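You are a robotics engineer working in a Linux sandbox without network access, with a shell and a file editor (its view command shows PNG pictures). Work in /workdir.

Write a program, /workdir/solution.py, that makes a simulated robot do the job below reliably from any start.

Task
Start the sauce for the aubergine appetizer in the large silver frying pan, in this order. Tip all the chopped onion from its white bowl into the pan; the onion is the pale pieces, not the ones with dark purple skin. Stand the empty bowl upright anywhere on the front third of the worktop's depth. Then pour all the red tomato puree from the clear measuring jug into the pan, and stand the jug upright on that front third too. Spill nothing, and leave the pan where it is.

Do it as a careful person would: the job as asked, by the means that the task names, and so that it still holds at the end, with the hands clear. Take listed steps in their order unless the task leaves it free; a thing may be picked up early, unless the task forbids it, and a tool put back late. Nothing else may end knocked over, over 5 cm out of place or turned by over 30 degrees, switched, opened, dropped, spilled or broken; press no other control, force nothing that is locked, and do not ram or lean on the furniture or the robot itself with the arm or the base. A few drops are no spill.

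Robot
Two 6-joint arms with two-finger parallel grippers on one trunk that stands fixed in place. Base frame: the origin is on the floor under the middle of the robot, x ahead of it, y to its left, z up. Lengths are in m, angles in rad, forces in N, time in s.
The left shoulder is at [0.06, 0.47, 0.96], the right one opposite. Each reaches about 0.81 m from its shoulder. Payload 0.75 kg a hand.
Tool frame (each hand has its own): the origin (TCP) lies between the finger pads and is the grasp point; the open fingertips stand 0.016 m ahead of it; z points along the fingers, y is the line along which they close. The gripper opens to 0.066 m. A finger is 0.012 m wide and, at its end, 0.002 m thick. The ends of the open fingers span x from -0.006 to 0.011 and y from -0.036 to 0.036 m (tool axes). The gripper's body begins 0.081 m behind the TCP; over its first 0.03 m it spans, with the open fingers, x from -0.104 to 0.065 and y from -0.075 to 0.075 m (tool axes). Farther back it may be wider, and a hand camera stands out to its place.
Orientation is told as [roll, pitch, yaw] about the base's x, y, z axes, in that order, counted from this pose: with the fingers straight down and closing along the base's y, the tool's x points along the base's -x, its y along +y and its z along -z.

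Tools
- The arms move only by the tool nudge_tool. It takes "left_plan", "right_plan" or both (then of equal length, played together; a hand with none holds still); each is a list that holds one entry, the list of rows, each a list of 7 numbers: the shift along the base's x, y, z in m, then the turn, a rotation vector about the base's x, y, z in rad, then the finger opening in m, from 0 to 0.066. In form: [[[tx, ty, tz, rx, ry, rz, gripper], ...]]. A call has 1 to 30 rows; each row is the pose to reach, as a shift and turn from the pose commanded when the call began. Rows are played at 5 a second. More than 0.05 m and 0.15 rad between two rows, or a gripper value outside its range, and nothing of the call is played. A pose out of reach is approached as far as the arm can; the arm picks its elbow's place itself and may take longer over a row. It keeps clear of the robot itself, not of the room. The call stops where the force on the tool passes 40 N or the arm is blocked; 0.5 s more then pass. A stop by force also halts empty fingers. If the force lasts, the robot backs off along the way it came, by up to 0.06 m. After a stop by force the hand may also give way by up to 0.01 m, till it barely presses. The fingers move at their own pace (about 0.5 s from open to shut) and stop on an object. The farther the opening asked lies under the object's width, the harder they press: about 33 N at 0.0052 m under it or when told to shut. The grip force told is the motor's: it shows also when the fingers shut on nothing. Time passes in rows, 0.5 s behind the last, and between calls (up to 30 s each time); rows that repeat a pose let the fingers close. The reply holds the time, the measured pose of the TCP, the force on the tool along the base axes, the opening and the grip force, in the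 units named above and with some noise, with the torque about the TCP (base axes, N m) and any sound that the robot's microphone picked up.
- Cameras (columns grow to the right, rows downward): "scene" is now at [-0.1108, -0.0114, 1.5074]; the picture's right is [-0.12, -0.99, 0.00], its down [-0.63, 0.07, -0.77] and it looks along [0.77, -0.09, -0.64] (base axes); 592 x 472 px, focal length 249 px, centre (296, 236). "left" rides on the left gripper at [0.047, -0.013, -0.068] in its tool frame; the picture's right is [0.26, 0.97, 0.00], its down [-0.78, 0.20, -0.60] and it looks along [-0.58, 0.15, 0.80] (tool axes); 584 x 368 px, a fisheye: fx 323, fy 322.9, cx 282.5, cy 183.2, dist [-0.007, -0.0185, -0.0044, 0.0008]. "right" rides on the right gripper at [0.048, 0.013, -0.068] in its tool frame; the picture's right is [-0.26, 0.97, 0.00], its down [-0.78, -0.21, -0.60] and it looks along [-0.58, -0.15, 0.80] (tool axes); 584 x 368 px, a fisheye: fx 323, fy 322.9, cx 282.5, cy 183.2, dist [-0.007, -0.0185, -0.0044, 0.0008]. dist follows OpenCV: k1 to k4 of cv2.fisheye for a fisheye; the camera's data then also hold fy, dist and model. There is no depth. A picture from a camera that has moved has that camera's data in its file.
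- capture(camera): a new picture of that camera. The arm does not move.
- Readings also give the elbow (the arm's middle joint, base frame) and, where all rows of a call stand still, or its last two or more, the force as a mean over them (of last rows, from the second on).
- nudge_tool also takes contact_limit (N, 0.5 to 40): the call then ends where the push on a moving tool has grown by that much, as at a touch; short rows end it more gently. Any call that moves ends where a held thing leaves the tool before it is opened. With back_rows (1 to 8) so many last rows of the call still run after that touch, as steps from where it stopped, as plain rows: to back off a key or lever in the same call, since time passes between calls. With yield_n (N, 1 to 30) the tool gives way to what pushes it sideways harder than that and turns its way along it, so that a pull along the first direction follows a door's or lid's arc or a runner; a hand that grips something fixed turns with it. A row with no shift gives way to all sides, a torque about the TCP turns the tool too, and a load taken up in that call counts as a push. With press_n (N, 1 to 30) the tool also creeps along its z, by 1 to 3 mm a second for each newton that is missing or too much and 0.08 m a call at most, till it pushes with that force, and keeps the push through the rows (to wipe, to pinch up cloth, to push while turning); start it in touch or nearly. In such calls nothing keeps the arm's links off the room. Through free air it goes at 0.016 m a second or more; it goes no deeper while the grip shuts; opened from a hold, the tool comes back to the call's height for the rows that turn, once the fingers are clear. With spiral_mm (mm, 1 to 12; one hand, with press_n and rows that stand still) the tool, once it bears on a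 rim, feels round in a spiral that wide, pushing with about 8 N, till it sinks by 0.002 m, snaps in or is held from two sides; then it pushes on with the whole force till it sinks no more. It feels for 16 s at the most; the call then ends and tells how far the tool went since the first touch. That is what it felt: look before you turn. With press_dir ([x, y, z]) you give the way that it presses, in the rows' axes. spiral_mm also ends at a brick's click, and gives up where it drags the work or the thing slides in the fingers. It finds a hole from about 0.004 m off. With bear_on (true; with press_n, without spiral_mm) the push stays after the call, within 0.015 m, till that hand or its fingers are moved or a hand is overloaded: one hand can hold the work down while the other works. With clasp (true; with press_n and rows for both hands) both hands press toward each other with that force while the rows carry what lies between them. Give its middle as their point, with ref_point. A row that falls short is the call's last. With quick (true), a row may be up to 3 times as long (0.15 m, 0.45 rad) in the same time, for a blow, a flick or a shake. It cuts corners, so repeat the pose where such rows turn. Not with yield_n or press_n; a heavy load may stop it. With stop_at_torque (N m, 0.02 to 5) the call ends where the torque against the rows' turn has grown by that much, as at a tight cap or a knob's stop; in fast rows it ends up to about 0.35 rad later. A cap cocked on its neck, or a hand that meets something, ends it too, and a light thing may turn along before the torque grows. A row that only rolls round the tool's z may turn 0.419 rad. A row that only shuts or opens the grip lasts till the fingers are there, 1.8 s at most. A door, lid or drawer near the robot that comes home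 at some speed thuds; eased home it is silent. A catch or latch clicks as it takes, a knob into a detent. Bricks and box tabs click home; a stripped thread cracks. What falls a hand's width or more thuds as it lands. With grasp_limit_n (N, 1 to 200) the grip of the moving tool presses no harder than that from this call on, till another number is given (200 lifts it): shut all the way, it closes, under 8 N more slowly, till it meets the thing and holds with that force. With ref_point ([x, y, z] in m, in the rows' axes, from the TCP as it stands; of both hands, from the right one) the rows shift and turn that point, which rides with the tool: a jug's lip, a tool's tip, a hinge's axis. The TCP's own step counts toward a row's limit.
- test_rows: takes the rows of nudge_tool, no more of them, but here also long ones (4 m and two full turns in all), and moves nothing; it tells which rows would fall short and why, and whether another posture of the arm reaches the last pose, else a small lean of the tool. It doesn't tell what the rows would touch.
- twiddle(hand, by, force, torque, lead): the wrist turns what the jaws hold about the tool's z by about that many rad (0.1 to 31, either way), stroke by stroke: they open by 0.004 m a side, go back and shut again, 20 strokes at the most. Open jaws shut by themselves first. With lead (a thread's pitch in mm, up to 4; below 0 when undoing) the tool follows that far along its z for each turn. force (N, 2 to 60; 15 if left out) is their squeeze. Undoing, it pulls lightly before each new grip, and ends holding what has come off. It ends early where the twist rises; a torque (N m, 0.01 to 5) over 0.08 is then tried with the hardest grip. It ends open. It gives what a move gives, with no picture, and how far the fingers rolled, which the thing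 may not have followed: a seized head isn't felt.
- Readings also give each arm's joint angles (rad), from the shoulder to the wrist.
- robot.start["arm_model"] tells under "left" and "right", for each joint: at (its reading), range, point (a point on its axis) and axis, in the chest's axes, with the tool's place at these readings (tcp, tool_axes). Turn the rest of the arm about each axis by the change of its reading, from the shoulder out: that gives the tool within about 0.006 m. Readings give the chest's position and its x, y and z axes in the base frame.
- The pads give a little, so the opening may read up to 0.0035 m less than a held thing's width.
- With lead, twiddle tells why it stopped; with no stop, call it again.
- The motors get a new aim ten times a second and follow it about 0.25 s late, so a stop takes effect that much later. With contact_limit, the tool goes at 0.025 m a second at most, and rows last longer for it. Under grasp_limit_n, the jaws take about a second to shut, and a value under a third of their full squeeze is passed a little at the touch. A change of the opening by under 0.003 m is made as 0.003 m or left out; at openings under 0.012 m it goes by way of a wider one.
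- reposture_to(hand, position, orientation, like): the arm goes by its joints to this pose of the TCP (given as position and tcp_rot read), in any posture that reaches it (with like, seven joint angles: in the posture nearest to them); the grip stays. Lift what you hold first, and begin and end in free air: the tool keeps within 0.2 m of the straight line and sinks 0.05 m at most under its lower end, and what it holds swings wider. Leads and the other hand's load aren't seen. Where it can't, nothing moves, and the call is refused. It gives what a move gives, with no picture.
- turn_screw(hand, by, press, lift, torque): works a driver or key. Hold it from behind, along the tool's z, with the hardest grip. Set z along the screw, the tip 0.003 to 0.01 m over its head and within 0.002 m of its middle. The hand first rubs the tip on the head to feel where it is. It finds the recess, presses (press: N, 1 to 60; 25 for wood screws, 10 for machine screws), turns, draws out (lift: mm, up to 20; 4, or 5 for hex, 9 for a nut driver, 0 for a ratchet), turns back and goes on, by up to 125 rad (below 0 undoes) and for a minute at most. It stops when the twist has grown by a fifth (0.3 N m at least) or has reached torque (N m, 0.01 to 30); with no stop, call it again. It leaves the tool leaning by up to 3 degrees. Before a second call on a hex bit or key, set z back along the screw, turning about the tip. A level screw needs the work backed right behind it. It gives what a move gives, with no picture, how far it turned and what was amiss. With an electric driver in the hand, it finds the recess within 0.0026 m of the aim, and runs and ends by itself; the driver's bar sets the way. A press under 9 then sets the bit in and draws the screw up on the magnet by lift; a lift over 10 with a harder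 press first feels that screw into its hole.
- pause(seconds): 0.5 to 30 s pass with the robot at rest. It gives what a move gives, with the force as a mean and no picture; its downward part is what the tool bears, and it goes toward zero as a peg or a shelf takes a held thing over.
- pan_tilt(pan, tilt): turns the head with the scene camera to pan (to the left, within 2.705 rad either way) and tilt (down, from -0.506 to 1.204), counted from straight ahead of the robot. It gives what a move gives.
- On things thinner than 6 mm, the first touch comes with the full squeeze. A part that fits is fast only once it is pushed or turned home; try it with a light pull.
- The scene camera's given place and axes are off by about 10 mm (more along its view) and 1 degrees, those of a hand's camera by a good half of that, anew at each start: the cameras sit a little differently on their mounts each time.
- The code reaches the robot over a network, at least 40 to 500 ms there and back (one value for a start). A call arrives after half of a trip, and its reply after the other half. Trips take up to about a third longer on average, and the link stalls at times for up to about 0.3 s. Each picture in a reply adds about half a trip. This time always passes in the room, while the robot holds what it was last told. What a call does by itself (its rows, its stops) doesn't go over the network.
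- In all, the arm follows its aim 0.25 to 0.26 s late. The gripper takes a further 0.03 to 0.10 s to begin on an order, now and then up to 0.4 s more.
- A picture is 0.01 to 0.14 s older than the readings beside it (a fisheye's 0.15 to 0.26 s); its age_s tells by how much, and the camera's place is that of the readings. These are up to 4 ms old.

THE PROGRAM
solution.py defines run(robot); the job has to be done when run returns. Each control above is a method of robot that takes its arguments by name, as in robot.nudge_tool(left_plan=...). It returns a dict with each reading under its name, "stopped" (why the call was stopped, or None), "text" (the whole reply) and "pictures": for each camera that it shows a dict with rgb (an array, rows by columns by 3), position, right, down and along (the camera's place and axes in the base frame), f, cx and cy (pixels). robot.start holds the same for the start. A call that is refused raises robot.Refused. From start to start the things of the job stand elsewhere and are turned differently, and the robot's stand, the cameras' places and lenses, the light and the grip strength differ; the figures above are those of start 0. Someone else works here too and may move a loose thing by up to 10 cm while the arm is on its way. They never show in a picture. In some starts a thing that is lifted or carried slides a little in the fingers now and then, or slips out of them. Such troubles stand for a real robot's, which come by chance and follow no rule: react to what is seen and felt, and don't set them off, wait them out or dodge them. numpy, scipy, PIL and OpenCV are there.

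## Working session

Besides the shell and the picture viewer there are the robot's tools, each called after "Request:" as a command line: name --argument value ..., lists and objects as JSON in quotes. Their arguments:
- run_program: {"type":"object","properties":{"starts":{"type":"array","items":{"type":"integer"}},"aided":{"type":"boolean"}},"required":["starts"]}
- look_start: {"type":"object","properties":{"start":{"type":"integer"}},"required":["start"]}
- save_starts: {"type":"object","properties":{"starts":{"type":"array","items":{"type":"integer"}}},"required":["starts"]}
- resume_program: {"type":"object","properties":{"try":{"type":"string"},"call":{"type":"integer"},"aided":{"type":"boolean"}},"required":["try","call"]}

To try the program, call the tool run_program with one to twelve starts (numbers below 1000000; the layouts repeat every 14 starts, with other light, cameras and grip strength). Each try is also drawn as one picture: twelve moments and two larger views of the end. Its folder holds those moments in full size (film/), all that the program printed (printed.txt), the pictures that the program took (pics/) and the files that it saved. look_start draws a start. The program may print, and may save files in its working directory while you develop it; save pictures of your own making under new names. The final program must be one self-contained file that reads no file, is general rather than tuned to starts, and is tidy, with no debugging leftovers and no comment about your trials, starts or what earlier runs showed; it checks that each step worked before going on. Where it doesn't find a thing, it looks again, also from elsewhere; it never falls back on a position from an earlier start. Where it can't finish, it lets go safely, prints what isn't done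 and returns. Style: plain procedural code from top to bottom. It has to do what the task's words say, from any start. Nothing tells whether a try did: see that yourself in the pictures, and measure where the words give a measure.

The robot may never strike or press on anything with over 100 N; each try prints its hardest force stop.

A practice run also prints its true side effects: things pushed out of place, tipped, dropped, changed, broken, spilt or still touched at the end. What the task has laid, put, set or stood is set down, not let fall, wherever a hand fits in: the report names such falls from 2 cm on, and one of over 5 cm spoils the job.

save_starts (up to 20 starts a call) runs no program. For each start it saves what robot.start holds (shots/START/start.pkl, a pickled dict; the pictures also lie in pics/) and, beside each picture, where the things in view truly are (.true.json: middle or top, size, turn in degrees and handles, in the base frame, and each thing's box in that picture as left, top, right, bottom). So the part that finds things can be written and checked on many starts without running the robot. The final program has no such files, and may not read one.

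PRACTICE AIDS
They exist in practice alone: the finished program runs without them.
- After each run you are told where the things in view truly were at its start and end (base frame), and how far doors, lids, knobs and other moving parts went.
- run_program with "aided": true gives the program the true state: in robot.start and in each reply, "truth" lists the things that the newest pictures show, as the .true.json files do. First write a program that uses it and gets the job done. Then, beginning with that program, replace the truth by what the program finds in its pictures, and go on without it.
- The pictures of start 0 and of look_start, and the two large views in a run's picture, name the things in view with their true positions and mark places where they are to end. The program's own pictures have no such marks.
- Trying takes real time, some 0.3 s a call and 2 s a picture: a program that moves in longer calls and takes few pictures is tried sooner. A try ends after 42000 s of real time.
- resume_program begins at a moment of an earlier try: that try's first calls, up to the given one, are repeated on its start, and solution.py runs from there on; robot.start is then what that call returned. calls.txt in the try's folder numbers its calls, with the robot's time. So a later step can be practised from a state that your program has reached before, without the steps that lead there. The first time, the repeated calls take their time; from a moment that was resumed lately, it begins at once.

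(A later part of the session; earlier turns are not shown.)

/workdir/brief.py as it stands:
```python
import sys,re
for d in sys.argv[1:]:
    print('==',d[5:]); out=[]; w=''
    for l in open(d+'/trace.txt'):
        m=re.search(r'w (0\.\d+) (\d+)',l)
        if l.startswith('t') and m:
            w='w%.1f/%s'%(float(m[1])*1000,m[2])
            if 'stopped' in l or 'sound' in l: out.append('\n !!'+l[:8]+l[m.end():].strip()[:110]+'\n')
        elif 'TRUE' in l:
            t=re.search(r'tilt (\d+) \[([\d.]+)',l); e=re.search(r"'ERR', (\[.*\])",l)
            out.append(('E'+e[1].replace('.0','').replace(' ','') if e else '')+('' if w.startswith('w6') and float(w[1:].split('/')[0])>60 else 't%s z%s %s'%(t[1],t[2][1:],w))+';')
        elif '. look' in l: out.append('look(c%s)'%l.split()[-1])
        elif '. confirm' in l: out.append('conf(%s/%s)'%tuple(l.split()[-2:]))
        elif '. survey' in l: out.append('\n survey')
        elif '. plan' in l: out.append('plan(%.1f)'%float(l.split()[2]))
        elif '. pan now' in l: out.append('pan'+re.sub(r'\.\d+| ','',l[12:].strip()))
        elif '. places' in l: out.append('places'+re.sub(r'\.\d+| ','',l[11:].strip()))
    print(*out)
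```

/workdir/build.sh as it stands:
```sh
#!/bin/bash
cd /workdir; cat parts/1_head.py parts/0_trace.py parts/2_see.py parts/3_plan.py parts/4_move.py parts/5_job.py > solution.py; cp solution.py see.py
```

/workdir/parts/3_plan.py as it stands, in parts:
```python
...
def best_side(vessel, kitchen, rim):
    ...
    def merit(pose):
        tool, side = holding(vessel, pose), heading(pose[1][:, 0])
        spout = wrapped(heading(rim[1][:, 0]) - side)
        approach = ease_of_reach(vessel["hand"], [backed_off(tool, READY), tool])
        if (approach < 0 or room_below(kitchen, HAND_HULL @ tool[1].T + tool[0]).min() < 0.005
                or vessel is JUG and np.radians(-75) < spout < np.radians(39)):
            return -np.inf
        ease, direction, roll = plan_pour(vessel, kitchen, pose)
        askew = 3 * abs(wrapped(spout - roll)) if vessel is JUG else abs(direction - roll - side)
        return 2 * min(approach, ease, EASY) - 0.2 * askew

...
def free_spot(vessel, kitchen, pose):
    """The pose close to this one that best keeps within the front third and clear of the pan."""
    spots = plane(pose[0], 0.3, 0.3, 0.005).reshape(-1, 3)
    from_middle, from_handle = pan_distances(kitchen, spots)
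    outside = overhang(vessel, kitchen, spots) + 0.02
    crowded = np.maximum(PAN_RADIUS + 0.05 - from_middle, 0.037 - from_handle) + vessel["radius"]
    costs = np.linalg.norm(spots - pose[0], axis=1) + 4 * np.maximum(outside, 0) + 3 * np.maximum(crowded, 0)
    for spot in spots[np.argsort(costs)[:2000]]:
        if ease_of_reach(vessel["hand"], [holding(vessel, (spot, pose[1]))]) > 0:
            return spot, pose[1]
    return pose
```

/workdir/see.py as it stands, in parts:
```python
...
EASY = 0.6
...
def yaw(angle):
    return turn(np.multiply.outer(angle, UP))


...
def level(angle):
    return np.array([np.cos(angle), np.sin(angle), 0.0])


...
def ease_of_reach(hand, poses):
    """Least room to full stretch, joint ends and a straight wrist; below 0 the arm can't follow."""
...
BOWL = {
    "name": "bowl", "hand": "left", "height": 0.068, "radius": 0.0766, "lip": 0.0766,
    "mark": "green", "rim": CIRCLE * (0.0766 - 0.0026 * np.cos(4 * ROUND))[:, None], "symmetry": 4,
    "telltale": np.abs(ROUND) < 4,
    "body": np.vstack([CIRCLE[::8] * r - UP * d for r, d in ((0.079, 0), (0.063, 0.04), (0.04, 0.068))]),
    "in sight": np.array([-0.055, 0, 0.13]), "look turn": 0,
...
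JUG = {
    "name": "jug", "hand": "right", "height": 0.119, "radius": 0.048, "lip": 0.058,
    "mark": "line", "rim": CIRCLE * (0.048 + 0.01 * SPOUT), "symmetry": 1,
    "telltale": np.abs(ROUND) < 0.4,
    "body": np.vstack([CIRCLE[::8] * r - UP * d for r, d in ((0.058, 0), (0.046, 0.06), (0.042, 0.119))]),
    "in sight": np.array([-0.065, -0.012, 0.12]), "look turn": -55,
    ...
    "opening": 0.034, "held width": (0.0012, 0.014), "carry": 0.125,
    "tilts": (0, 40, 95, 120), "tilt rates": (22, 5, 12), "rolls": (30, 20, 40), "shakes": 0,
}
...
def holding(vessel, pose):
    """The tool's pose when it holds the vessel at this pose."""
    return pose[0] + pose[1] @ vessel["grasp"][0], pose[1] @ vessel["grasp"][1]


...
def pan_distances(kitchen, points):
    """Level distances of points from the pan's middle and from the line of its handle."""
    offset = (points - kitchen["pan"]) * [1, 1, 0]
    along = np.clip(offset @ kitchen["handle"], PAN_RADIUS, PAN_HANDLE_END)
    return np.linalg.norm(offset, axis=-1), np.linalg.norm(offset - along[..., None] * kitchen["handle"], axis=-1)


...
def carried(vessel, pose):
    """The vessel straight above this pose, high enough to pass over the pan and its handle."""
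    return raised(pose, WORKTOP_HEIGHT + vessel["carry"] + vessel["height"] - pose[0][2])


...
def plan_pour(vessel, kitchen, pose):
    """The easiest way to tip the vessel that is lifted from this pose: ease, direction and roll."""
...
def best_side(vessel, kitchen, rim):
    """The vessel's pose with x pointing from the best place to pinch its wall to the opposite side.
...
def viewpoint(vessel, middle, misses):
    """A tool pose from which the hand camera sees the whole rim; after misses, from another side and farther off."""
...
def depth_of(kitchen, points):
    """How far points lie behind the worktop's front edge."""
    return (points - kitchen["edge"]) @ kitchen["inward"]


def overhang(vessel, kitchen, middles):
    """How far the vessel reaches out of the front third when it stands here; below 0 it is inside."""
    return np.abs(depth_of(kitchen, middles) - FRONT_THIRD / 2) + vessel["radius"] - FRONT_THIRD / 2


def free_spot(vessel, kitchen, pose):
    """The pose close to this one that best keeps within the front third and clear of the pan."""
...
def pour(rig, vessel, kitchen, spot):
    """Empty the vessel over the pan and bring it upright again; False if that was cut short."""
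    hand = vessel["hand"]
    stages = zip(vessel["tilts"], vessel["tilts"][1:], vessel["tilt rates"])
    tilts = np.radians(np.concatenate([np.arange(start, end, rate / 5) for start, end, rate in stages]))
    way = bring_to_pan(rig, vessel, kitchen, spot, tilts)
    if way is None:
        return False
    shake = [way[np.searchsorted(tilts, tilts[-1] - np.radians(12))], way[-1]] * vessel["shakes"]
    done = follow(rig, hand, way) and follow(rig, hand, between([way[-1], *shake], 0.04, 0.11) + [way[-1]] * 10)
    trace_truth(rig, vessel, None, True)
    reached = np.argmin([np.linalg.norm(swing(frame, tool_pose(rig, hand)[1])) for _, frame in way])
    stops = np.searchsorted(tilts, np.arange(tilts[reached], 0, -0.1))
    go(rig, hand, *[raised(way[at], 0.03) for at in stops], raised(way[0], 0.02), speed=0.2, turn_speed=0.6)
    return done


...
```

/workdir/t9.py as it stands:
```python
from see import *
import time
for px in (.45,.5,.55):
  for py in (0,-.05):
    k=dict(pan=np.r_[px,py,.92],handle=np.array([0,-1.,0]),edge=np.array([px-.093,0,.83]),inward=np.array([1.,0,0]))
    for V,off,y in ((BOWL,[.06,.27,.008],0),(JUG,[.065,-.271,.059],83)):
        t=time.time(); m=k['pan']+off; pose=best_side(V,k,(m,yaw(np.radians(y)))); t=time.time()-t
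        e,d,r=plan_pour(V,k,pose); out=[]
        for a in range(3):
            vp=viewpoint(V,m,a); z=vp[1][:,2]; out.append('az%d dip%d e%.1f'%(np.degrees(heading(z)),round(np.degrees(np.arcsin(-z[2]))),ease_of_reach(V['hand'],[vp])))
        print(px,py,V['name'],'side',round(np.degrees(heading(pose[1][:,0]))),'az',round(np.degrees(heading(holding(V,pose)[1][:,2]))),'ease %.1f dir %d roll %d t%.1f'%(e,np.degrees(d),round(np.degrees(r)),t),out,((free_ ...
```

View /workdir/v/m.png

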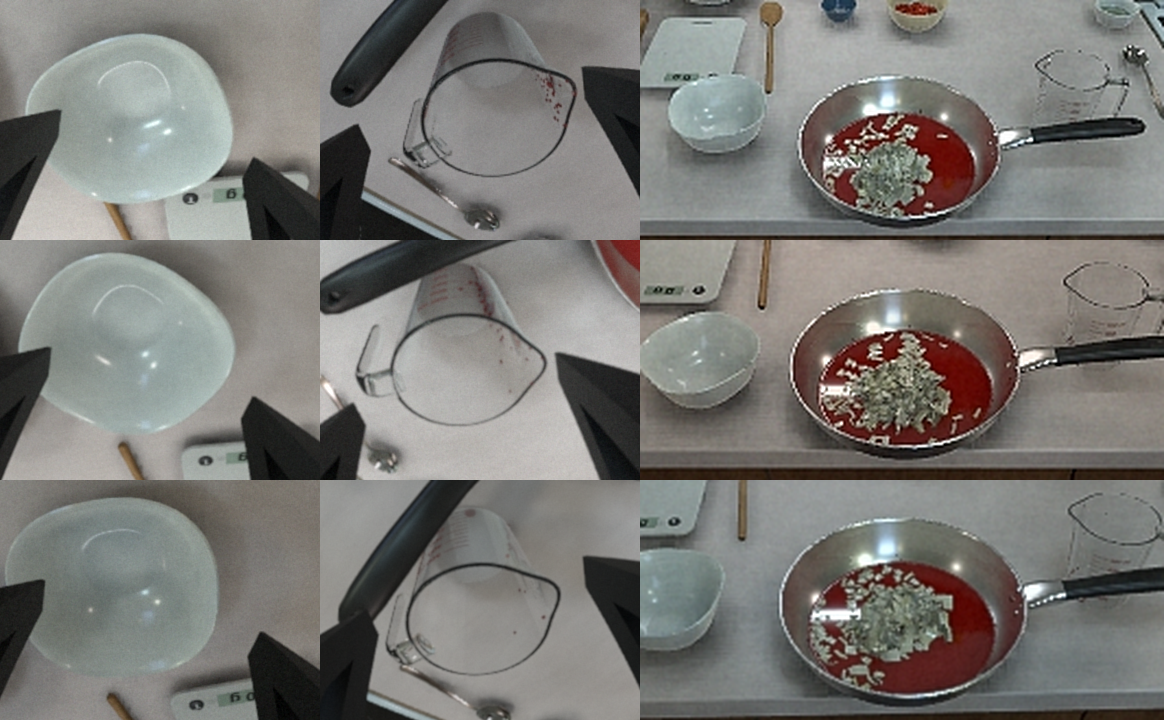

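```bash
cd /workdir && sed -i 's/"tilts": (0, 40, 95, 120)/"tilts": (0, 40, 95, 126)/' parts/1_head.py && sed -i 's/ + \[way\[-1\]\] \* 10)/ + [way[-1]] * 20)/' parts/5_job.py && ./build.sh && python3 t9.py | cut -c1-66; cat > t27.py <<'E'
from see import *
import see
# how often is a vessel that was moved or turned still workable?
rng=np.random.default_rng(0); bad={'bowl':[], 'jug':[]}; n=0
for it in range(60):
    px,py=rng.choice([.45,.5,.55]),rng.choice([0,-.05])
    k=dict(pan=np.r_[px,py,.92],handle=np.array([0,-1.,0]),edge=np.array([px-.093,0,.83]),inward=np.array([1.,0,0]))
    for V,off,y in ((BOWL,[rng.uniform(.01,.07),rng.uniform(.26,.29),.008],0),(JUG,[.065,-.271,.059],90+rng.choice([0,0,0,-45,-25,25,45]))):
        while True:
            d=level(rng.uniform(0,7))*rng.uniform(.03,.1); m=k['pan']+off+d; a,b=pan_distances(k,m)
            if a>.1445+V['radius'] and b>.06 and depth_of(k,m)>.06: break
        try:
            pose=best_side(V,k,(m,yaw(np.radians(y)))); sp=free_spot(V,k,pose); e=plan_pour(V,k,sp)[0]; ve=ease_of_reach(V['hand'],[viewpoint(V,m,0)])
            el=ease_of_reach(V['hand'],[holding(V,pose),holding(V,carried(V,sp))])
            if min(e,ve,el)<.25 or overhang(V,k,sp[0])>-.01: bad[V['name']].append((m.round(2).tolist(),int(y),round(e,1),round(ve,1),round(el,1),round(overhang(V,k,sp[0]),3)))
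        except Unfinished: bad[V['name']].append((m.round(2).tolist(),int(y),'none'))
for k_,v in bad.items(): print(k_,len(v)); [print('  ',[float(z) if isinstance(z,np.floating) else z for z in x]) for x in v]
E
python3 t27.py
```

```text
0.45 0 bowl side -120 az -45 ease 1.3 dir -138 roll -30 t0.6 ['az-
0.45 0 jug side 43 az -44 ease 2.0 dir 132 roll 30 t0.3 ['az-31 di
0.45 -0.05 bowl side -80 az -5 ease 0.7 dir -116 roll -30 t0.5 ['a
0.45 -0.05 jug side 43 az -44 ease 1.8 dir 132 roll 30 t0.3 ['az-3
0.5 0 bowl side -70 az 5 ease 0.9 dir -111 roll -30 t0.6 ['az-21 d
0.5 0 jug side 43 az -44 ease 1.5 dir 132 roll 30 t0.3 ['az-18 dip
0.5 -0.05 bowl side -80 az -5 ease 0.6 dir -122 roll -30 t0.6 ['az
0.5 -0.05 jug side 43 az -44 ease 1.9 dir 120 roll 30 t0.3 ['az-38
0.55 0 bowl side -100 az -25 ease 0.7 dir -118 roll -30 t0.6 ['az-
0.55 0 jug side 43 az -44 ease 0.6 dir 132 roll 30 t0.2 ['az-20 di
0.55 -0.05 bowl side -110 az -35 ease 1.1 dir -133 roll -30 t0.5 [
0.55 -0.05 jug side 43 az -44 ease 1.3 dir 132 roll 30 t0.2 ['az-9
bowl 2
   [[0.44, 0.17, 0.93], 0, 0.2, 3.4, 0.6, -0.022]
   [[0.63, 0.18, 0.93], 0, 0.2, 1.4, 0.6, -0.024]
jug 5
   [[0.68, -0.29, 0.98], 65, 0.1, 1.3, 0.1, -0.022]
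   [[0.7, -0.21, 0.98], 65, 'none']
   [[0.56, -0.31, 0.98], 45, -0.1, 0.7, -0.1, -0.024]
   [[0.66, -0.31, 0.98], 65, -0.0, 0.7, -0.0, -0.019]
   [[0.59, -0.34, 0.98], 45, 0.2, 1.0, 0.2, -0.021]
```

```bash
cd /workdir && python3 - <<'E'
p='parts/3_plan.py'; s=open(p).read()
s=s.replace("np.radians(-75) < spout","np.radians(-55) < spout")
s=s.replace('''    for spot in spots[np.argsort(costs)[:2000]]:
        if ease_of_reach(vessel["hand"], [holding(vessel, (spot, pose[1]))]) > 0:
            return spot, pose[1]
    return pose
''','''
    def cost(index):
        spot = (spots[index], pose[1])
        ease = ease_of_reach(vessel["hand"], [holding(vessel, spot), holding(vessel, carried(vessel, spot))])
        return costs[index] + 0.2 * max(EASY / 2 - ease, 0)

    return spots[min(np.argsort(costs)[:500], key=cost)], pose[1]
''')
s=s.replace('''"""The pose close to this one that best keeps within the front third and clear of the pan."""''','''"""The pose close to this one that best keeps within the front third, within reach and clear of the pan."""''')
open(p,'w').write(s)
E
./build.sh; python3 t27.py; python3 t9.py | sed 's/\[.az.*.\] \[/[/'
```

```text
bowl 0
jug 0
0.45 0 bowl side -120 az -45 ease 1.3 dir -138 roll -30 t0.6 [0. 0. 0.]
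0.45 0 jug side 43 az -44 ease 2.0 dir 132 roll 30 t0.5 [20.  0.  0.]
0.45 -0.05 bowl side -80 az -5 ease 0.7 dir -116 roll -30 t0.6 [0. 0. 0.]
0.45 -0.05 jug side 43 az -44 ease 1.8 dir 132 roll 30 t0.4 [20.  0.  0.]
0.5 0 bowl side -70 az 5 ease 0.9 dir -111 roll -30 t0.8 [0. 0. 0.]
0.5 0 jug side 43 az -44 ease 1.5 dir 132 roll 30 t0.4 [20.  0.  0.]
0.5 -0.05 bowl side -80 az -5 ease 0.6 dir -122 roll -30 t0.8 [0. 0. 0.]
0.5 -0.05 jug side 43 az -44 ease 1.9 dir 120 roll 30 t0.5 [20.  0.  0.]
0.55 0 bowl side -100 az -25 ease 0.7 dir -118 roll -30 t0.6 [0. 0. 0.]
0.55 0 jug side 43 az -44 ease 0.6 dir 132 roll 30 t0.4 [20.  0.  0.]
0.55 -0.05 bowl side -110 az -35 ease 1.1 dir -133 roll -30 t0.6 [0. 0. 0.]
0.55 -0.05 jug side 43 az -44 ease 1.3 dir 132 roll 30 t0.4 [20.  0.  0.]
```

Request:
run_program --starts '[28,29,30,31,33,35,36,38,39,40,41,14]' --aided true

```text
start 28: the program ran to its end; ended at 251 s after 128 calls; force stops 0; side effects: none; picture: runs/015_start28/film.png
truly, at the start (base frame, m): onion bowl middle [0.574, 0.279, 0.895], turned 169.0 degrees; frying pan middle [0.55, -0.103, 0.905], turned -90.0 degrees; tomato jug middle [0.615, -0.282, 0.92], turned -90.0 degrees; aubergine bowl middle [0.58, 0.8, 0.903], turned -90.0 degrees
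truly, at the end (base frame, m): onion bowl middle [0.57, 0.277, 0.895], turned 169.0 degrees; frying pan middle [0.549, -0.103, 0.905], turned -90.0 degrees; worktop top [0.582, 0.264, 0.86], turned -90.0 degrees; tomato jug middle [0.65, -0.293, 0.92], turned -97.0 degrees; oven temperature knob middle [0.432, -0.607, 0.811], turned to 0.0 degrees (shut 0.0, open 250.0); oven mode knob middle [0.432, -0.722, 0.811], turned to 0.0 degrees (shut 0.0, open 120.0); aubergine bowl middle [0.58, 0.8, 0.903], turned -90.0 degrees
truly, parts that move: oven temperature knob turns from 0 (shut) to 250 (open) degrees: 0 at the start, 0 to 0 on the way, 0 at the end; oven mode knob turns from 0 (shut) to 120 (open) degrees: 0 at the start, 0 to 0 on the way, 0 at the end; kitchen scale tare button slides from 0 (shut) to 2 (open) mm: -0 at the start, -0 to -0 on the way, -0 at the end; top narrow drawer slides from 0 (shut) to 380 (open) mm: 0 at the start, 0 to 0 on the way, 0 at the end; second narrow drawer slides from 0 (shut) to 380 (open) mm: 0 at the start, 0 to 0 on the way, 0 at the end
Done: onion and puree are in the pan; bowl and jug stand on the front third.

start 29: the program ran to its end; ended at 190 s after 106 calls; force stops 0; side effects: none; picture: runs/015_start29/film.png
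truly, at the start (base frame, m): onion bowl middle [0.556, 0.276, 0.895], turned 27.0 degrees; frying pan middle [0.5, -0.103, 0.905], turned -90.0 degrees; worktop top [0.532, 0.264, 0.86], turned -90.0 degrees; tomato jug middle [0.565, -0.282, 0.92], turned -90.0 degrees
truly, at the end (base frame, m): onion bowl middle [0.545, 0.28, 0.895], turned 24.0 degrees; frying pan middle [0.499, -0.103, 0.905], turned -90.0 degrees; worktop top [0.532, 0.264, 0.86], turned -90.0 degrees; tomato jug middle [0.576, -0.275, 0.92], turned -99.0 degrees; oven temperature knob middle [0.382, -0.607, 0.811], turned to 0.0 degrees (shut 0.0, open 250.0); oven mode knob middle [0.382, -0.722, 0.811], turned to 0.0 degrees (shut 0.0, open 120.0); aubergine bowl middle [0.53, 0.8, 0.903], turned -90.0 degrees
truly, parts that move: oven temperature knob turns from 0 (shut) to 250 (open) degrees: 0 at the start, 0 to 0 on the way, 0 at the end; oven mode knob turns from 0 (shut) to 120 (open) degrees: 0 at the start, 0 to 0 on the way, 0 at the end; kitchen scale tare button slides from 0 (shut) to 2 (open) mm: -0 at the start, -0 to -0 on the way, -0 at the end; top narrow drawer slides from 0 (shut) to 380 (open) mm: 0 at the start, 0 to 0 on the way, 0 at the end; second narrow drawer slides from 0 (shut) to 380 (open) mm: 0 at the start, 0 to 0 on the way, 0 at the end
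Done: onion and puree are in the pan; bowl and jug stand on the front third.

start 30: the program ran to its end; ended at 223 s after 126 calls; force stops 0; side effects: none; picture: runs/015_start30/film.png
truly, at the start (base frame, m): onion bowl middle [0.459, 0.237, 0.895], turned 153.0 degrees; frying pan middle [0.45, -0.153, 0.905], turned -90.0 degrees; worktop top [0.482, 0.214, 0.86], turned -90.0 degrees; tomato jug middle [0.515, -0.332, 0.92], turned -90.0 degrees
truly, at the end (base frame, m): onion bowl middle [0.466, 0.3, 0.895], turned 157.0 degrees; frying pan middle [0.449, -0.153, 0.905], turned -91.0 degrees; worktop top [0.482, 0.214, 0.86], turned -90.0 degrees; tomato jug middle [0.515, -0.326, 0.92], turned -102.0 degrees; aubergine bowl middle [0.48, 0.75, 0.903], turned -90.0 degrees; oven temperature knob middle [0.332, -0.657, 0.811], turned to 0.0 degrees (shut 0.0, open 250.0); oven mode knob middle [0.332, -0.772, 0.811], turned to 0.0 degrees (shut 0.0, open 120.0); aubergine middle [0.685, 0.649, 0.923], turned -98.0 degrees; garlic bulb middle [0.69, 0.49, 0.908], turned -90.0 degrees; tablespoon middle [0.65, -0.5, 0.869], turned 0.0 degrees
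truly, parts that move: oven temperature knob turns from 0 (shut) to 250 (open) degrees: 0 at the start, 0 to 0 on the way, 0 at the end; oven mode knob turns from 0 (shut) to 120 (open) degrees: 0 at the start, 0 to 0 on the way, 0 at the end; kitchen scale tare button slides from 0 (shut) to 2 (open) mm: -0 at the start, -0 to -0 on the way, -0 at the end; top wide drawer slides from 0 (shut) to 380 (open) mm: 0 at the start, 0 to 0 on the way, 0 at the end; top narrow drawer slides from 0 (shut) to 380 (open) mm: 0 at the start, 0 to 0 on the way, 0 at the end; second narrow drawer slides from 0 (shut) to 380 (open) mm: 0 at the start, 0 to 0 on the way, 0 at the end
Done: onion and puree are in the pan; bowl and jug stand on the front third.

start 31: the program ran to its end; ended at 174 s after 106 calls; force stops 0; side effects: none; picture: runs/015_start31/film.png
truly, at the start (base frame, m): onion bowl middle [0.567, 0.223, 0.895], turned 7.0 degrees; frying pan middle [0.5, -0.153, 0.905], turned -90.0 degrees; worktop top [0.532, 0.214, 0.86], turned -90.0 degrees; tomato jug middle [0.565, -0.332, 0.92], turned -90.0 degrees
truly, at the end (base frame, m): onion bowl middle [0.569, 0.226, 0.895], turned 18.0 degrees; frying pan middle [0.5, -0.153, 0.905], turned -90.0 degrees; worktop top [0.532, 0.214, 0.86], turned -90.0 degrees; tomato jug middle [0.582, -0.329, 0.92], turned -110.0 degrees; oven temperature knob middle [0.382, -0.657, 0.811], turned to 0.0 degrees (shut 0.0, open 250.0); aubergine bowl middle [0.53, 0.75, 0.903], turned -90.0 degrees; oven mode knob middle [0.382, -0.772, 0.811], turned to 0.0 degrees (shut 0.0, open 120.0)
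truly, parts that move: oven temperature knob turns from 0 (shut) to 250 (open) degrees: 0 at the start, 0 to 0 on the way, 0 at the end; oven mode knob turns from 0 (shut) to 120 (open) degrees: 0 at the start, 0 to 0 on the way, 0 at the end; kitchen scale tare button slides from 0 (shut) to 2 (open) mm: -0 at the start, -0 to -0 on the way, -0 at the end; top narrow drawer slides from 0 (shut) to 380 (open) mm: 0 at the start, 0 to 0 on the way, 0 at the end; second narrow drawer slides from 0 (shut) to 380 (open) mm: 0 at the start, 0 to 0 on the way, 0 at the end
Done: onion and puree are in the pan; bowl and jug stand on the front third.

start 33: the program ran to its end; ended at 236 s after 117 calls; force stops 0; side effects: none; picture: runs/015_start33/film.png
truly, at the start (base frame, m): onion bowl middle [0.58, 0.273, 0.895], turned -71.0 degrees; frying pan middle [0.55, -0.103, 0.905], turned -90.0 degrees; tomato jug middle [0.615, -0.282, 0.92], turned -90.0 degrees
truly, at the end (base frame, m): onion bowl middle [0.584, 0.273, 0.895], turned -60.0 degrees; frying pan middle [0.55, -0.103, 0.905], turned -90.0 degrees; worktop top [0.582, 0.264, 0.86], turned -90.0 degrees; tomato jug middle [0.635, -0.272, 0.92], turned -87.0 degrees; oven temperature knob middle [0.432, -0.607, 0.811], turned to 0.0 degrees (shut 0.0, open 250.0); oven mode knob middle [0.432, -0.722, 0.811], turned to 0.0 degrees (shut 0.0, open 120.0); aubergine bowl middle [0.58, 0.8, 0.903], turned -90.0 degrees
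truly, parts that move: oven temperature knob turns from 0 (shut) to 250 (open) degrees: 0 at the start, 0 to 0 on the way, 0 at the end; oven mode knob turns from 0 (shut) to 120 (open) degrees: 0 at the start, 0 to 0 on the way, 0 at the end; kitchen scale tare button slides from 0 (shut) to 2 (open) mm: -0 at the start, -0 to -0 on the way, -0 at the end; top narrow drawer slides from 0 (shut) to 380 (open) mm: 0 at the start, 0 to 0 on the way, 0 at the end; second narrow drawer slides from 0 (shut) to 380 (open) mm: 0 at the start, 0 to 0 on the way, 0 at the end
Done: onion and puree are in the pan; bowl and jug stand on the front third.

start 35: the program ran to its end; ended at 176 s after 111 calls; force stops 0; side effects: none; picture: runs/015_start35/film.png
truly, at the start (base frame, m): onion bowl middle [0.618, 0.218, 0.895], turned 3.0 degrees; frying pan middle [0.55, -0.153, 0.905], turned -90.0 degrees; worktop top [0.582, 0.214, 0.86], turned -90.0 degrees; tomato jug middle [0.615, -0.332, 0.92], turned -90.0 degrees; aubergine bowl middle [0.58, 0.75, 0.903], turned -90.0 degrees
truly, at the end (base frame, m): onion bowl middle [0.602, 0.218, 0.895], turned -1.0 degrees; frying pan middle [0.55, -0.153, 0.905], turned -90.0 degrees; worktop top [0.582, 0.214, 0.86], turned -90.0 degrees; tomato jug middle [0.629, -0.329, 0.92], turned -102.0 degrees; oven temperature knob middle [0.432, -0.657, 0.811], turned to 0.0 degrees (shut 0.0, open 250.0); aubergine bowl middle [0.58, 0.75, 0.903], turned -90.0 degrees; oven mode knob middle [0.432, -0.772, 0.811], turned to 0.0 degrees (shut 0.0, open 120.0)
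truly, parts that move: oven temperature knob turns from 0 (shut) to 250 (open) degrees: 0 at the start, 0 to 0 on the way, 0 at the end; oven mode knob turns from 0 (shut) to 120 (open) degrees: 0 at the start, 0 to 0 on the way, 0 at the end; kitchen scale tare button slides from 0 (shut) to 2 (open) mm: -0 at the start, -0 to -0 on the way, -0 at the end; top narrow drawer slides from 0 (shut) to 380 (open) mm: 0 at the start, 0 to 0 on the way, 0 at the end; second narrow drawer slides from 0 (shut) to 380 (open) mm: 0 at the start, 0 to 0 on the way, 0 at the end
Done: onion and puree are in the pan; bowl and jug stand on the front third.

start 36: the program ran to its end; ended at 173 s after 99 calls; force stops 0; side effects: none; picture: runs/015_start36/film.png
truly, at the start (base frame, m): onion bowl middle [0.501, 0.284, 0.895], turned 111.0 degrees; frying pan middle [0.45, -0.103, 0.905], turned -90.0 degrees; worktop top [0.482, 0.264, 0.86], turned -90.0 degrees; tomato jug middle [0.515, -0.282, 0.92], turned -90.0 degrees
truly, at the end (base frame, m): onion bowl middle [0.512, 0.284, 0.895], turned 123.0 degrees; frying pan middle [0.449, -0.103, 0.905], turned -91.0 degrees; worktop top [0.482, 0.264, 0.86], turned -90.0 degrees; tomato jug middle [0.515, -0.271, 0.92], turned -98.0 degrees; oven temperature knob middle [0.332, -0.607, 0.811], turned to 0.0 degrees (shut 0.0, open 250.0); aubergine bowl middle [0.48, 0.8, 0.903], turned -90.0 degrees; oven mode knob middle [0.332, -0.722, 0.811], turned to 0.0 degrees (shut 0.0, open 120.0); garlic bulb middle [0.69, 0.54, 0.908], turned -90.0 degrees; aubergine middle [0.685, 0.699, 0.923], turned -98.0 degrees
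truly, parts that move: oven temperature knob turns from 0 (shut) to 250 (open) degrees: 0 at the start, 0 to 0 on the way, 0 at the end; oven mode knob turns from 0 (shut) to 120 (open) degrees: 0 at the start, 0 to 0 on the way, 0 at the end; kitchen scale tare button slides from 0 (shut) to 2 (open) mm: -0 at the start, -0 to -0 on the way, -0 at the end; top narrow drawer slides from 0 (shut) to 380 (open) mm: 0 at the start, 0 to 0 on the way, 0 at the end; second narrow drawer slides from 0 (shut) to 380 (open) mm: 0 at the start, 0 to 0 on the way, 0 at the end
Done: onion and puree are in the pan; bowl and jug stand on the front third.

start 38: the program ran to its end; ended at 228 s after 144 calls; force stops 0; side effects: none; picture: runs/015_start38/film.png
truly, at the start (base frame, m): onion bowl middle [0.489, 0.282, 0.895], turned -104.0 degrees; frying pan middle [0.45, -0.103, 0.905], turned -90.0 degrees; worktop top [0.482, 0.264, 0.86], turned -90.0 degrees; tomato jug middle [0.515, -0.282, 0.92], turned -90.0 degrees
truly, at the end (base frame, m): onion bowl middle [0.492, 0.287, 0.895], turned -70.0 degrees; frying pan middle [0.45, -0.103, 0.905], turned -90.0 degrees; worktop top [0.482, 0.264, 0.86], turned -90.0 degrees; tomato jug middle [0.536, -0.269, 0.92], turned -89.0 degrees; oven temperature knob middle [0.332, -0.607, 0.811], turned to 0.0 degrees (shut 0.0, open 250.0); aubergine bowl middle [0.48, 0.8, 0.903], turned -90.0 degrees; oven mode knob middle [0.332, -0.722, 0.811], turned to 0.0 degrees (shut 0.0, open 120.0); garlic bulb middle [0.69, 0.54, 0.908], turned -90.0 degrees; aubergine middle [0.685, 0.699, 0.923], turned -98.0 degrees; tablespoon middle [0.65, -0.45, 0.869], turned 0.0 degrees
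truly, parts that move: oven temperature knob turns from 0 (shut) to 250 (open) degrees: 0 at the start, 0 to 0 on the way, 0 at the end; oven mode knob turns from 0 (shut) to 120 (open) degrees: 0 at the start, 0 to 0 on the way, 0 at the end; kitchen scale tare button slides from 0 (shut) to 2 (open) mm: -0 at the start, -0 to -0 on the way, -0 at the end; left cupboard door turns from 0 (shut) to 92 (open) degrees: 0 at the start, 0 to 0 on the way, 0 at the end; top narrow drawer slides from 0 (shut) to 380 (open) mm: 0 at the start, 0 to 0 on the way, 0 at the end; second narrow drawer slides from 0 (shut) to 380 (open) mm: 0 at the start, 0 to 0 on the way, 0 at the end
Done: onion and puree are in the pan; bowl and jug stand on the front third.

start 39: the program ran to its end; ended at 183 s after 111 calls; force stops 0; side effects: none; picture: runs/015_start39/film.png
truly, at the start (base frame, m): onion bowl middle [0.565, 0.27, 0.895], turned 95.0 degrees; frying pan middle [0.5, -0.103, 0.905], turned -90.0 degrees; worktop top [0.532, 0.264, 0.86], turned -90.0 degrees; tomato jug middle [0.565, -0.282, 0.92], turned -90.0 degrees
truly, at the end (base frame, m): onion bowl middle [0.562, 0.277, 0.895], turned 100.0 degrees; frying pan middle [0.5, -0.103, 0.905], turned -90.0 degrees; worktop top [0.532, 0.264, 0.86], turned -90.0 degrees; tomato jug middle [0.564, -0.275, 0.92], turned -96.0 degrees; oven temperature knob middle [0.382, -0.607, 0.811], turned to 0.0 degrees (shut 0.0, open 250.0); aubergine bowl middle [0.53, 0.8, 0.903], turned -90.0 degrees; oven mode knob middle [0.382, -0.722, 0.811], turned to 0.0 degrees (shut 0.0, open 120.0)
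truly, parts that move: oven temperature knob turns from 0 (shut) to 250 (open) degrees: 0 at the start, 0 to 0 on the way, 0 at the end; oven mode knob turns from 0 (shut) to 120 (open) degrees: 0 at the start, 0 to 0 on the way, 0 at the end; kitchen scale tare button slides from 0 (shut) to 2 (open) mm: -0 at the start, -0 to -0 on the way, -0 at the end; top narrow drawer slides from 0 (shut) to 380 (open) mm: 0 at the start, 0 to 0 on the way, 0 at the end; second narrow drawer slides from 0 (shut) to 380 (open) mm: 0 at the start, 0 to 0 on the way, 0 at the end
Done: onion and puree are in the pan; bowl and jug stand on the front third.

start 40: the program ran to its end; ended at 188 s after 106 calls; force stops 0; side effects: none; picture: runs/015_start40/film.png
truly, at the start (base frame, m): onion bowl middle [0.535, 0.265, 0.895], turned -144.0 degrees; frying pan middle [0.5, -0.103, 0.905], turned -90.0 degrees; tomato jug middle [0.565, -0.282, 0.92], turned -90.0 degrees
truly, at the end (base frame, m): onion bowl middle [0.535, 0.266, 0.895], turned -144.0 degrees; frying pan middle [0.5, -0.103, 0.905], turned -90.0 degrees; worktop top [0.532, 0.264, 0.86], turned -90.0 degrees; tomato jug middle [0.571, -0.272, 0.92], turned -99.0 degrees; oven temperature knob middle [0.382, -0.607, 0.811], turned to 0.0 degrees (shut 0.0, open 250.0); oven mode knob middle [0.382, -0.722, 0.811], turned to 0.0 degrees (shut 0.0, open 120.0); aubergine bowl middle [0.53, 0.8, 0.903], turned -90.0 degrees
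truly, parts that move: oven temperature knob turns from 0 (shut) to 250 (open) degrees: 0 at the start, 0 to 0 on the way, 0 at the end; oven mode knob turns from 0 (shut) to 120 (open) degrees: 0 at the start, 0 to 0 on the way, 0 at the end; kitchen scale tare button slides from 0 (shut) to 2 (open) mm: -0 at the start, -0 to -0 on the way, -0 at the end; top narrow drawer slides from 0 (shut) to 380 (open) mm: 0 at the start, 0 to 0 on the way, 0 at the end; second narrow drawer slides from 0 (shut) to 380 (open) mm: 0 at the start, 0 to 0 on the way, 0 at the end
Done: onion and puree are in the pan; bowl and jug stand on the front third.

start 41: the program ran to its end; ended at 212 s after 101 calls; force stops 0; side effects: none; picture: runs/015_start41/film.png
truly, at the start (base frame, m): onion bowl middle [0.557, 0.284, 0.895], turned 76.0 degrees; frying pan middle [0.5, -0.103, 0.905], turned -90.0 degrees; worktop top [0.532, 0.264, 0.86], turned -90.0 degrees; tomato jug middle [0.565, -0.282, 0.92], turned -90.0 degrees
truly, at the end (base frame, m): onion bowl middle [0.552, 0.288, 0.895], turned 74.0 degrees; frying pan middle [0.499, -0.103, 0.905], turned -90.0 degrees; worktop top [0.532, 0.264, 0.86], turned -90.0 degrees; tomato jug middle [0.586, -0.275, 0.92], turned -99.0 degrees; oven temperature knob middle [0.382, -0.607, 0.811], turned to 0.0 degrees (shut 0.0, open 250.0); oven mode knob middle [0.382, -0.722, 0.811], turned to 0.0 degrees (shut 0.0, open 120.0); aubergine bowl middle [0.53, 0.8, 0.903], turned -90.0 degrees
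truly, parts that move: oven temperature knob turns from 0 (shut) to 250 (open) degrees: 0 at the start, 0 to 0 on the way, 0 at the end; oven mode knob turns from 0 (shut) to 120 (open) degrees: 0 at the start, 0 to 0 on the way, 0 at the end; kitchen scale tare button slides from 0 (shut) to 2 (open) mm: -0 at the start, -0 to -0 on the way, -0 at the end; top narrow drawer slides from 0 (shut) to 380 (open) mm: 0 at the start, 0 to 0 on the way, 0 at the end; second narrow drawer slides from 0 (shut) to 380 (open) mm: 0 at the start, 0 to 0 on the way, 0 at the end
Done: onion and puree are in the pan; bowl and jug stand on the front third.

start 14: the program ran to its end; ended at 173 s after 105 calls; force stops 0; side effects: none; picture: runs/015_start14/film.png
truly, at the start (base frame, m): onion bowl middle [0.574, 0.279, 0.895], turned 169.0 degrees; frying pan middle [0.55, -0.103, 0.905], turned -90.0 degrees; worktop top [0.582, 0.264, 0.86], turned -90.0 degrees; tomato jug middle [0.615, -0.282, 0.92], turned -90.0 degrees
truly, at the end (base frame, m): onion bowl middle [0.573, 0.279, 0.895], turned 173.0 degrees; frying pan middle [0.55, -0.103, 0.905], turned -90.0 degrees; worktop top [0.582, 0.264, 0.86], turned -90.0 degrees; tomato jug middle [0.629, -0.284, 0.92], turned -112.0 degrees; oven temperature knob middle [0.432, -0.607, 0.811], turned to 0.0 degrees (shut 0.0, open 250.0); oven mode knob middle [0.432, -0.722, 0.811], turned to 0.0 degrees (shut 0.0, open 120.0); aubergine bowl middle [0.58, 0.8, 0.903], turned -90.0 degrees
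truly, parts that move: oven temperature knob turns from 0 (shut) to 250 (open) degrees: 0 at the start, 0 to 0 on the way, 0 at the end; oven mode knob turns from 0 (shut) to 120 (open) degrees: 0 at the start, 0 to 0 on the way, 0 at the end; kitchen scale tare button slides from 0 (shut) to 2 (open) mm: -0 at the start, -0 to -0 on the way, -0 at the end; top narrow drawer slides from 0 (shut) to 380 (open) mm: 0 at the start, 0 to 0 on the way, 0 at the end; second narrow drawer slides from 0 (shut) to 380 (open) mm: 0 at the start, 0 to 0 on the way, 0 at the end
Done: onion and puree are in the pan; bowl and jug stand on the front third.
```

```bash
cd /workdir && python3 brief.py runs/015_* | sed -E 's/look\(c0\.[0-9]+\) E\[[^]]*\];/L/g; s/conf\(([0-9]+\/[0-9]+)\) E\[[^]]*\];/C\1/g; s/E\[[^]]*\]//g; s/plan\(([0-9.-]+)\)/p\1/g; s/ w([0-9.]+)\/[0-9]+/ w\1/g; s/ survey places/ pl/' | tr -s '\n' | awk '/^ pl/{printf "%s",$0;next}{printf "\n%s",$0}'
```

```text
== 015_start14
 survey L C55/73 t0 z.86 w5.9; t8 z.95 w5.3; p0.7 pan[-1,-7,0] t8 z.971 w5.3; t131 z.941 w4.2; t5 z.855 w5.0; t3 z.856 w5.0; L 
 survey L C92/102 t5 z.858 w6.4; t4 z.975 w6.4; p0.6 pan[-17,-0,0] t5 z.016 w6.4; t121 z.97 w4.2; t12 z.856 w4.2; t11 z.856 w4.2; L  pl[6,2,0]-41  pl[4,0,0]-25
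== 015_start28
 survey L C67/67 t1 z.859 w3.5; t7 z.948 w3.2; p1.2 pan[-15,0,0] t9 z.967 w3.2; t128 z.936 w3.0; t5 z.856 w3.2; t1 z.858 w3.8; L 
 survey L L C76/117 t5 z.859 w7.0; t3 z.975 w6.7; p0.7 pan[-19,1,0] t4 z.992 w6.7; t123 z.983 w5.4; t17 z.853 w3.5; t15 z.854 w3.5; L  pl[-4,-2,0]-39  pl[4,-18,0]1 
 survey L L  pl[-6,-2,0]-37  pl[2,-18,0]0 
 survey L L
== 015_start29
 survey L C55/76 t1 z.859 w3.5; t5 z.949 w3.2; p0.8 pan[-16,-0,0] t5 z.97 w3.2; t128 z.932 w3.2; t0 z.86 w3.5; t0 z.86 w3.8; L 
 survey L C88/108 t5 z.858 w6.6; t2 z.974 w6.6; p1.4 pan[-1,-0,0] t3 z.978 w6.6; t122 z.985 w5.9; t8 z.858 w5.9; t8 z.856 w5.9; L  pl[2,4,0]-30  pl[12,-10,0]-19
== 015_start30
 survey L C48/79 t1 z.859 w6.9; 
 !!t38.2 l stopped in row 10 (left hand): the held thing left the tool; the commanded pose is now the measured one
 t0 z.86 w0.0; L L C62/74 t0 z.86 w4.3; t7 z.954 w3.8; p1.1 pan[0,0,0] t7 z.955 w3.9; t127 z.932 w3.6; t1 z.86 w4.2; t0 z.86 w4.1; L 
 survey L C89/108 t5 z.857 w6.4; t5 z.984 w6.4; p1.8 pan[-0,-0,0] t6 z.995 w6.4; t122 z.97 w6.2; t5 z.857 w6.2; t5 z.857 w6.2; L  pl[6,4,0]-41  pl[14,-2,0]-27
== 015_start31
 survey L C70/74 t2 z.857 w7.4; t8 z.946 w7.0; p1.6 pan[0,-1,0] t12 z.963 w7.0; t131 z.953 w6.7; t6 z.855 w7.4; t6 z.855 w7.4; L 
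 survey L C83/96 t3 z.859 w7.4; t1 z.969 w7.0; p2.0 pan[-0,0,0] t3 z.021 w7.0; t118 z.959 w6.3; t11 z.856 w4.4; t11 z.856 w4.4; L  pl[4,4,0]-14  pl[0,-8,0]-21
== 015_start33
 survey L L C67/72 t1 z.859 w6.8; t8 z.938 w6.1; p1.2 pan[-0,0,0] t13 z.949 w6.1; t132 z.955 w5.8; t5 z.855 w6.5; t4 z.856 w6.5; L 
 survey L L C101/116 t5 z.858 w6.5; t4 z.975 w6.5; p0.7 pan[-0,0,0] t4 z.972 w6.5; t120 z.98 w6.1; t6 z.859 w6.1; t4 z.859 w6.1; L L  pl[2,-4,0]-43  pl[6,-28,0]-18
== 015_start35
 survey L L C64/76 t2 z.858 w5.4; t6 z.946 w5.4; p1.0 pan[1,-0,0] t13 z.969 w4.8; t131 z.941 w4.8; t4 z.857 w5.4; t3 z.857 w5.4; L 
 survey L C91/108 t7 z.855 w6.4; t5 z.965 w6.4; p1.2 pan[0,0,0] t9 z.977 w5.4; t122 z.965 w4.5; t11 z.857 w4.5; t9 z.857 w4.5; L  pl[8,0,0]-21  pl[8,-10,0]-16
== 015_start36
 survey L C73/76 t1 z.859 w6.2; t3 z.962 w5.9; p1.3 pan[0,0,0] t5 z.967 w5.9; t127 z.949 w3.9; t5 z.854 w3.9; t5 z.855 w3.9; L 
 survey L C97/112 t4 z.859 w7.2; t3 z.97 w6.7; p1.9 pan[-0,-0,0] t5 z.002 w6.7; t125 z.965 w6.3; t7 z.856 w5.8; t7 z.856 w5.8; L  pl[2,0,0]-15  pl[0,-14,0]-38
== 015_start38
 survey L L C67/77 t1 z.859 w6.4; t13 z.92 w5.3; p0.7 pan[-0,-1,0] t12 z.945 w5.3; t118 z.944 w4.8; 
 !!t81.3 l stopped in row 1 (left hand): the held thing left the tool; the commanded pose is now the measured one
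 L 
 survey L C93/110 t4 z.859 w6.7; t3 z.968 w6.7; p2.0 pan[-1,0,0] t6 z.982 w6.2; t121 z.974 w5.3; t11 z.856 w5.0; t11 z.856 w5.0; L L C97/108 t6 z.857 w6.2; t6 z.977 w6.2; t7 z.857 w6.2; t7 z.856 w6.2; L  pl[0,2,0]-42  pl[8,4,0]-17
== 015_start39
 survey L C50/78 t1 z.859 w4.0; t4 z.959 w3.8; p0.7 pan[-14,-0,0] t4 z.973 w3.8; t127 z.93 w3.6; t1 z.859 w3.8; t0 z.86 w3.8; L 
 survey L L C87/99 t4 z.859 w6.4; t4 z.982 w6.4; p1.4 pan[-0,-0,0] t6 z.999 w6.4; t121 z.974 w6.2; t5 z.858 w6.1; t5 z.857 w6.1; L L  pl[6,4,0]-13  pl[0,-6,0]-38
== 015_start40
 survey L C63/78 t3 z.857 w5.9; t8 z.955 w5.5; p0.7 pan[-1,-2,0] t8 z.974 w5.5; t125 z.923 w5.5; t6 z.853 w5.5; t5 z.855 w5.5; L 
 survey L C96/110 t4 z.859 w7.0; t3 z.966 w7.0; p1.4 pan[0,0,0] t7 z.997 w7.0; t120 z.954 w6.2; t8 z.858 w6.2; t7 z.857 w6.2; L  pl[0,4,0]-37  pl[-6,-6,0]-35
== 015_start41
 survey L C62/69 t1 z.859 w3.3; t4 z.957 w3.3; p1.3 pan[0,-7,0] t6 z.971 w3.3; t126 z.926 w3.0; t0 z.86 w3.3; t0 z.86 w3.3; L 
 survey L C94/104 t4 z.859 w6.9; t2 z.957 w3.3; p1.5 pan[14,-2,0] t3 z.954 w2.6; t124 z.003 w2.3; t1 z.859 w2.3; t2 z.858 w2.3; L  pl[-4,0,0]-27  pl[4,4,0]-18
```

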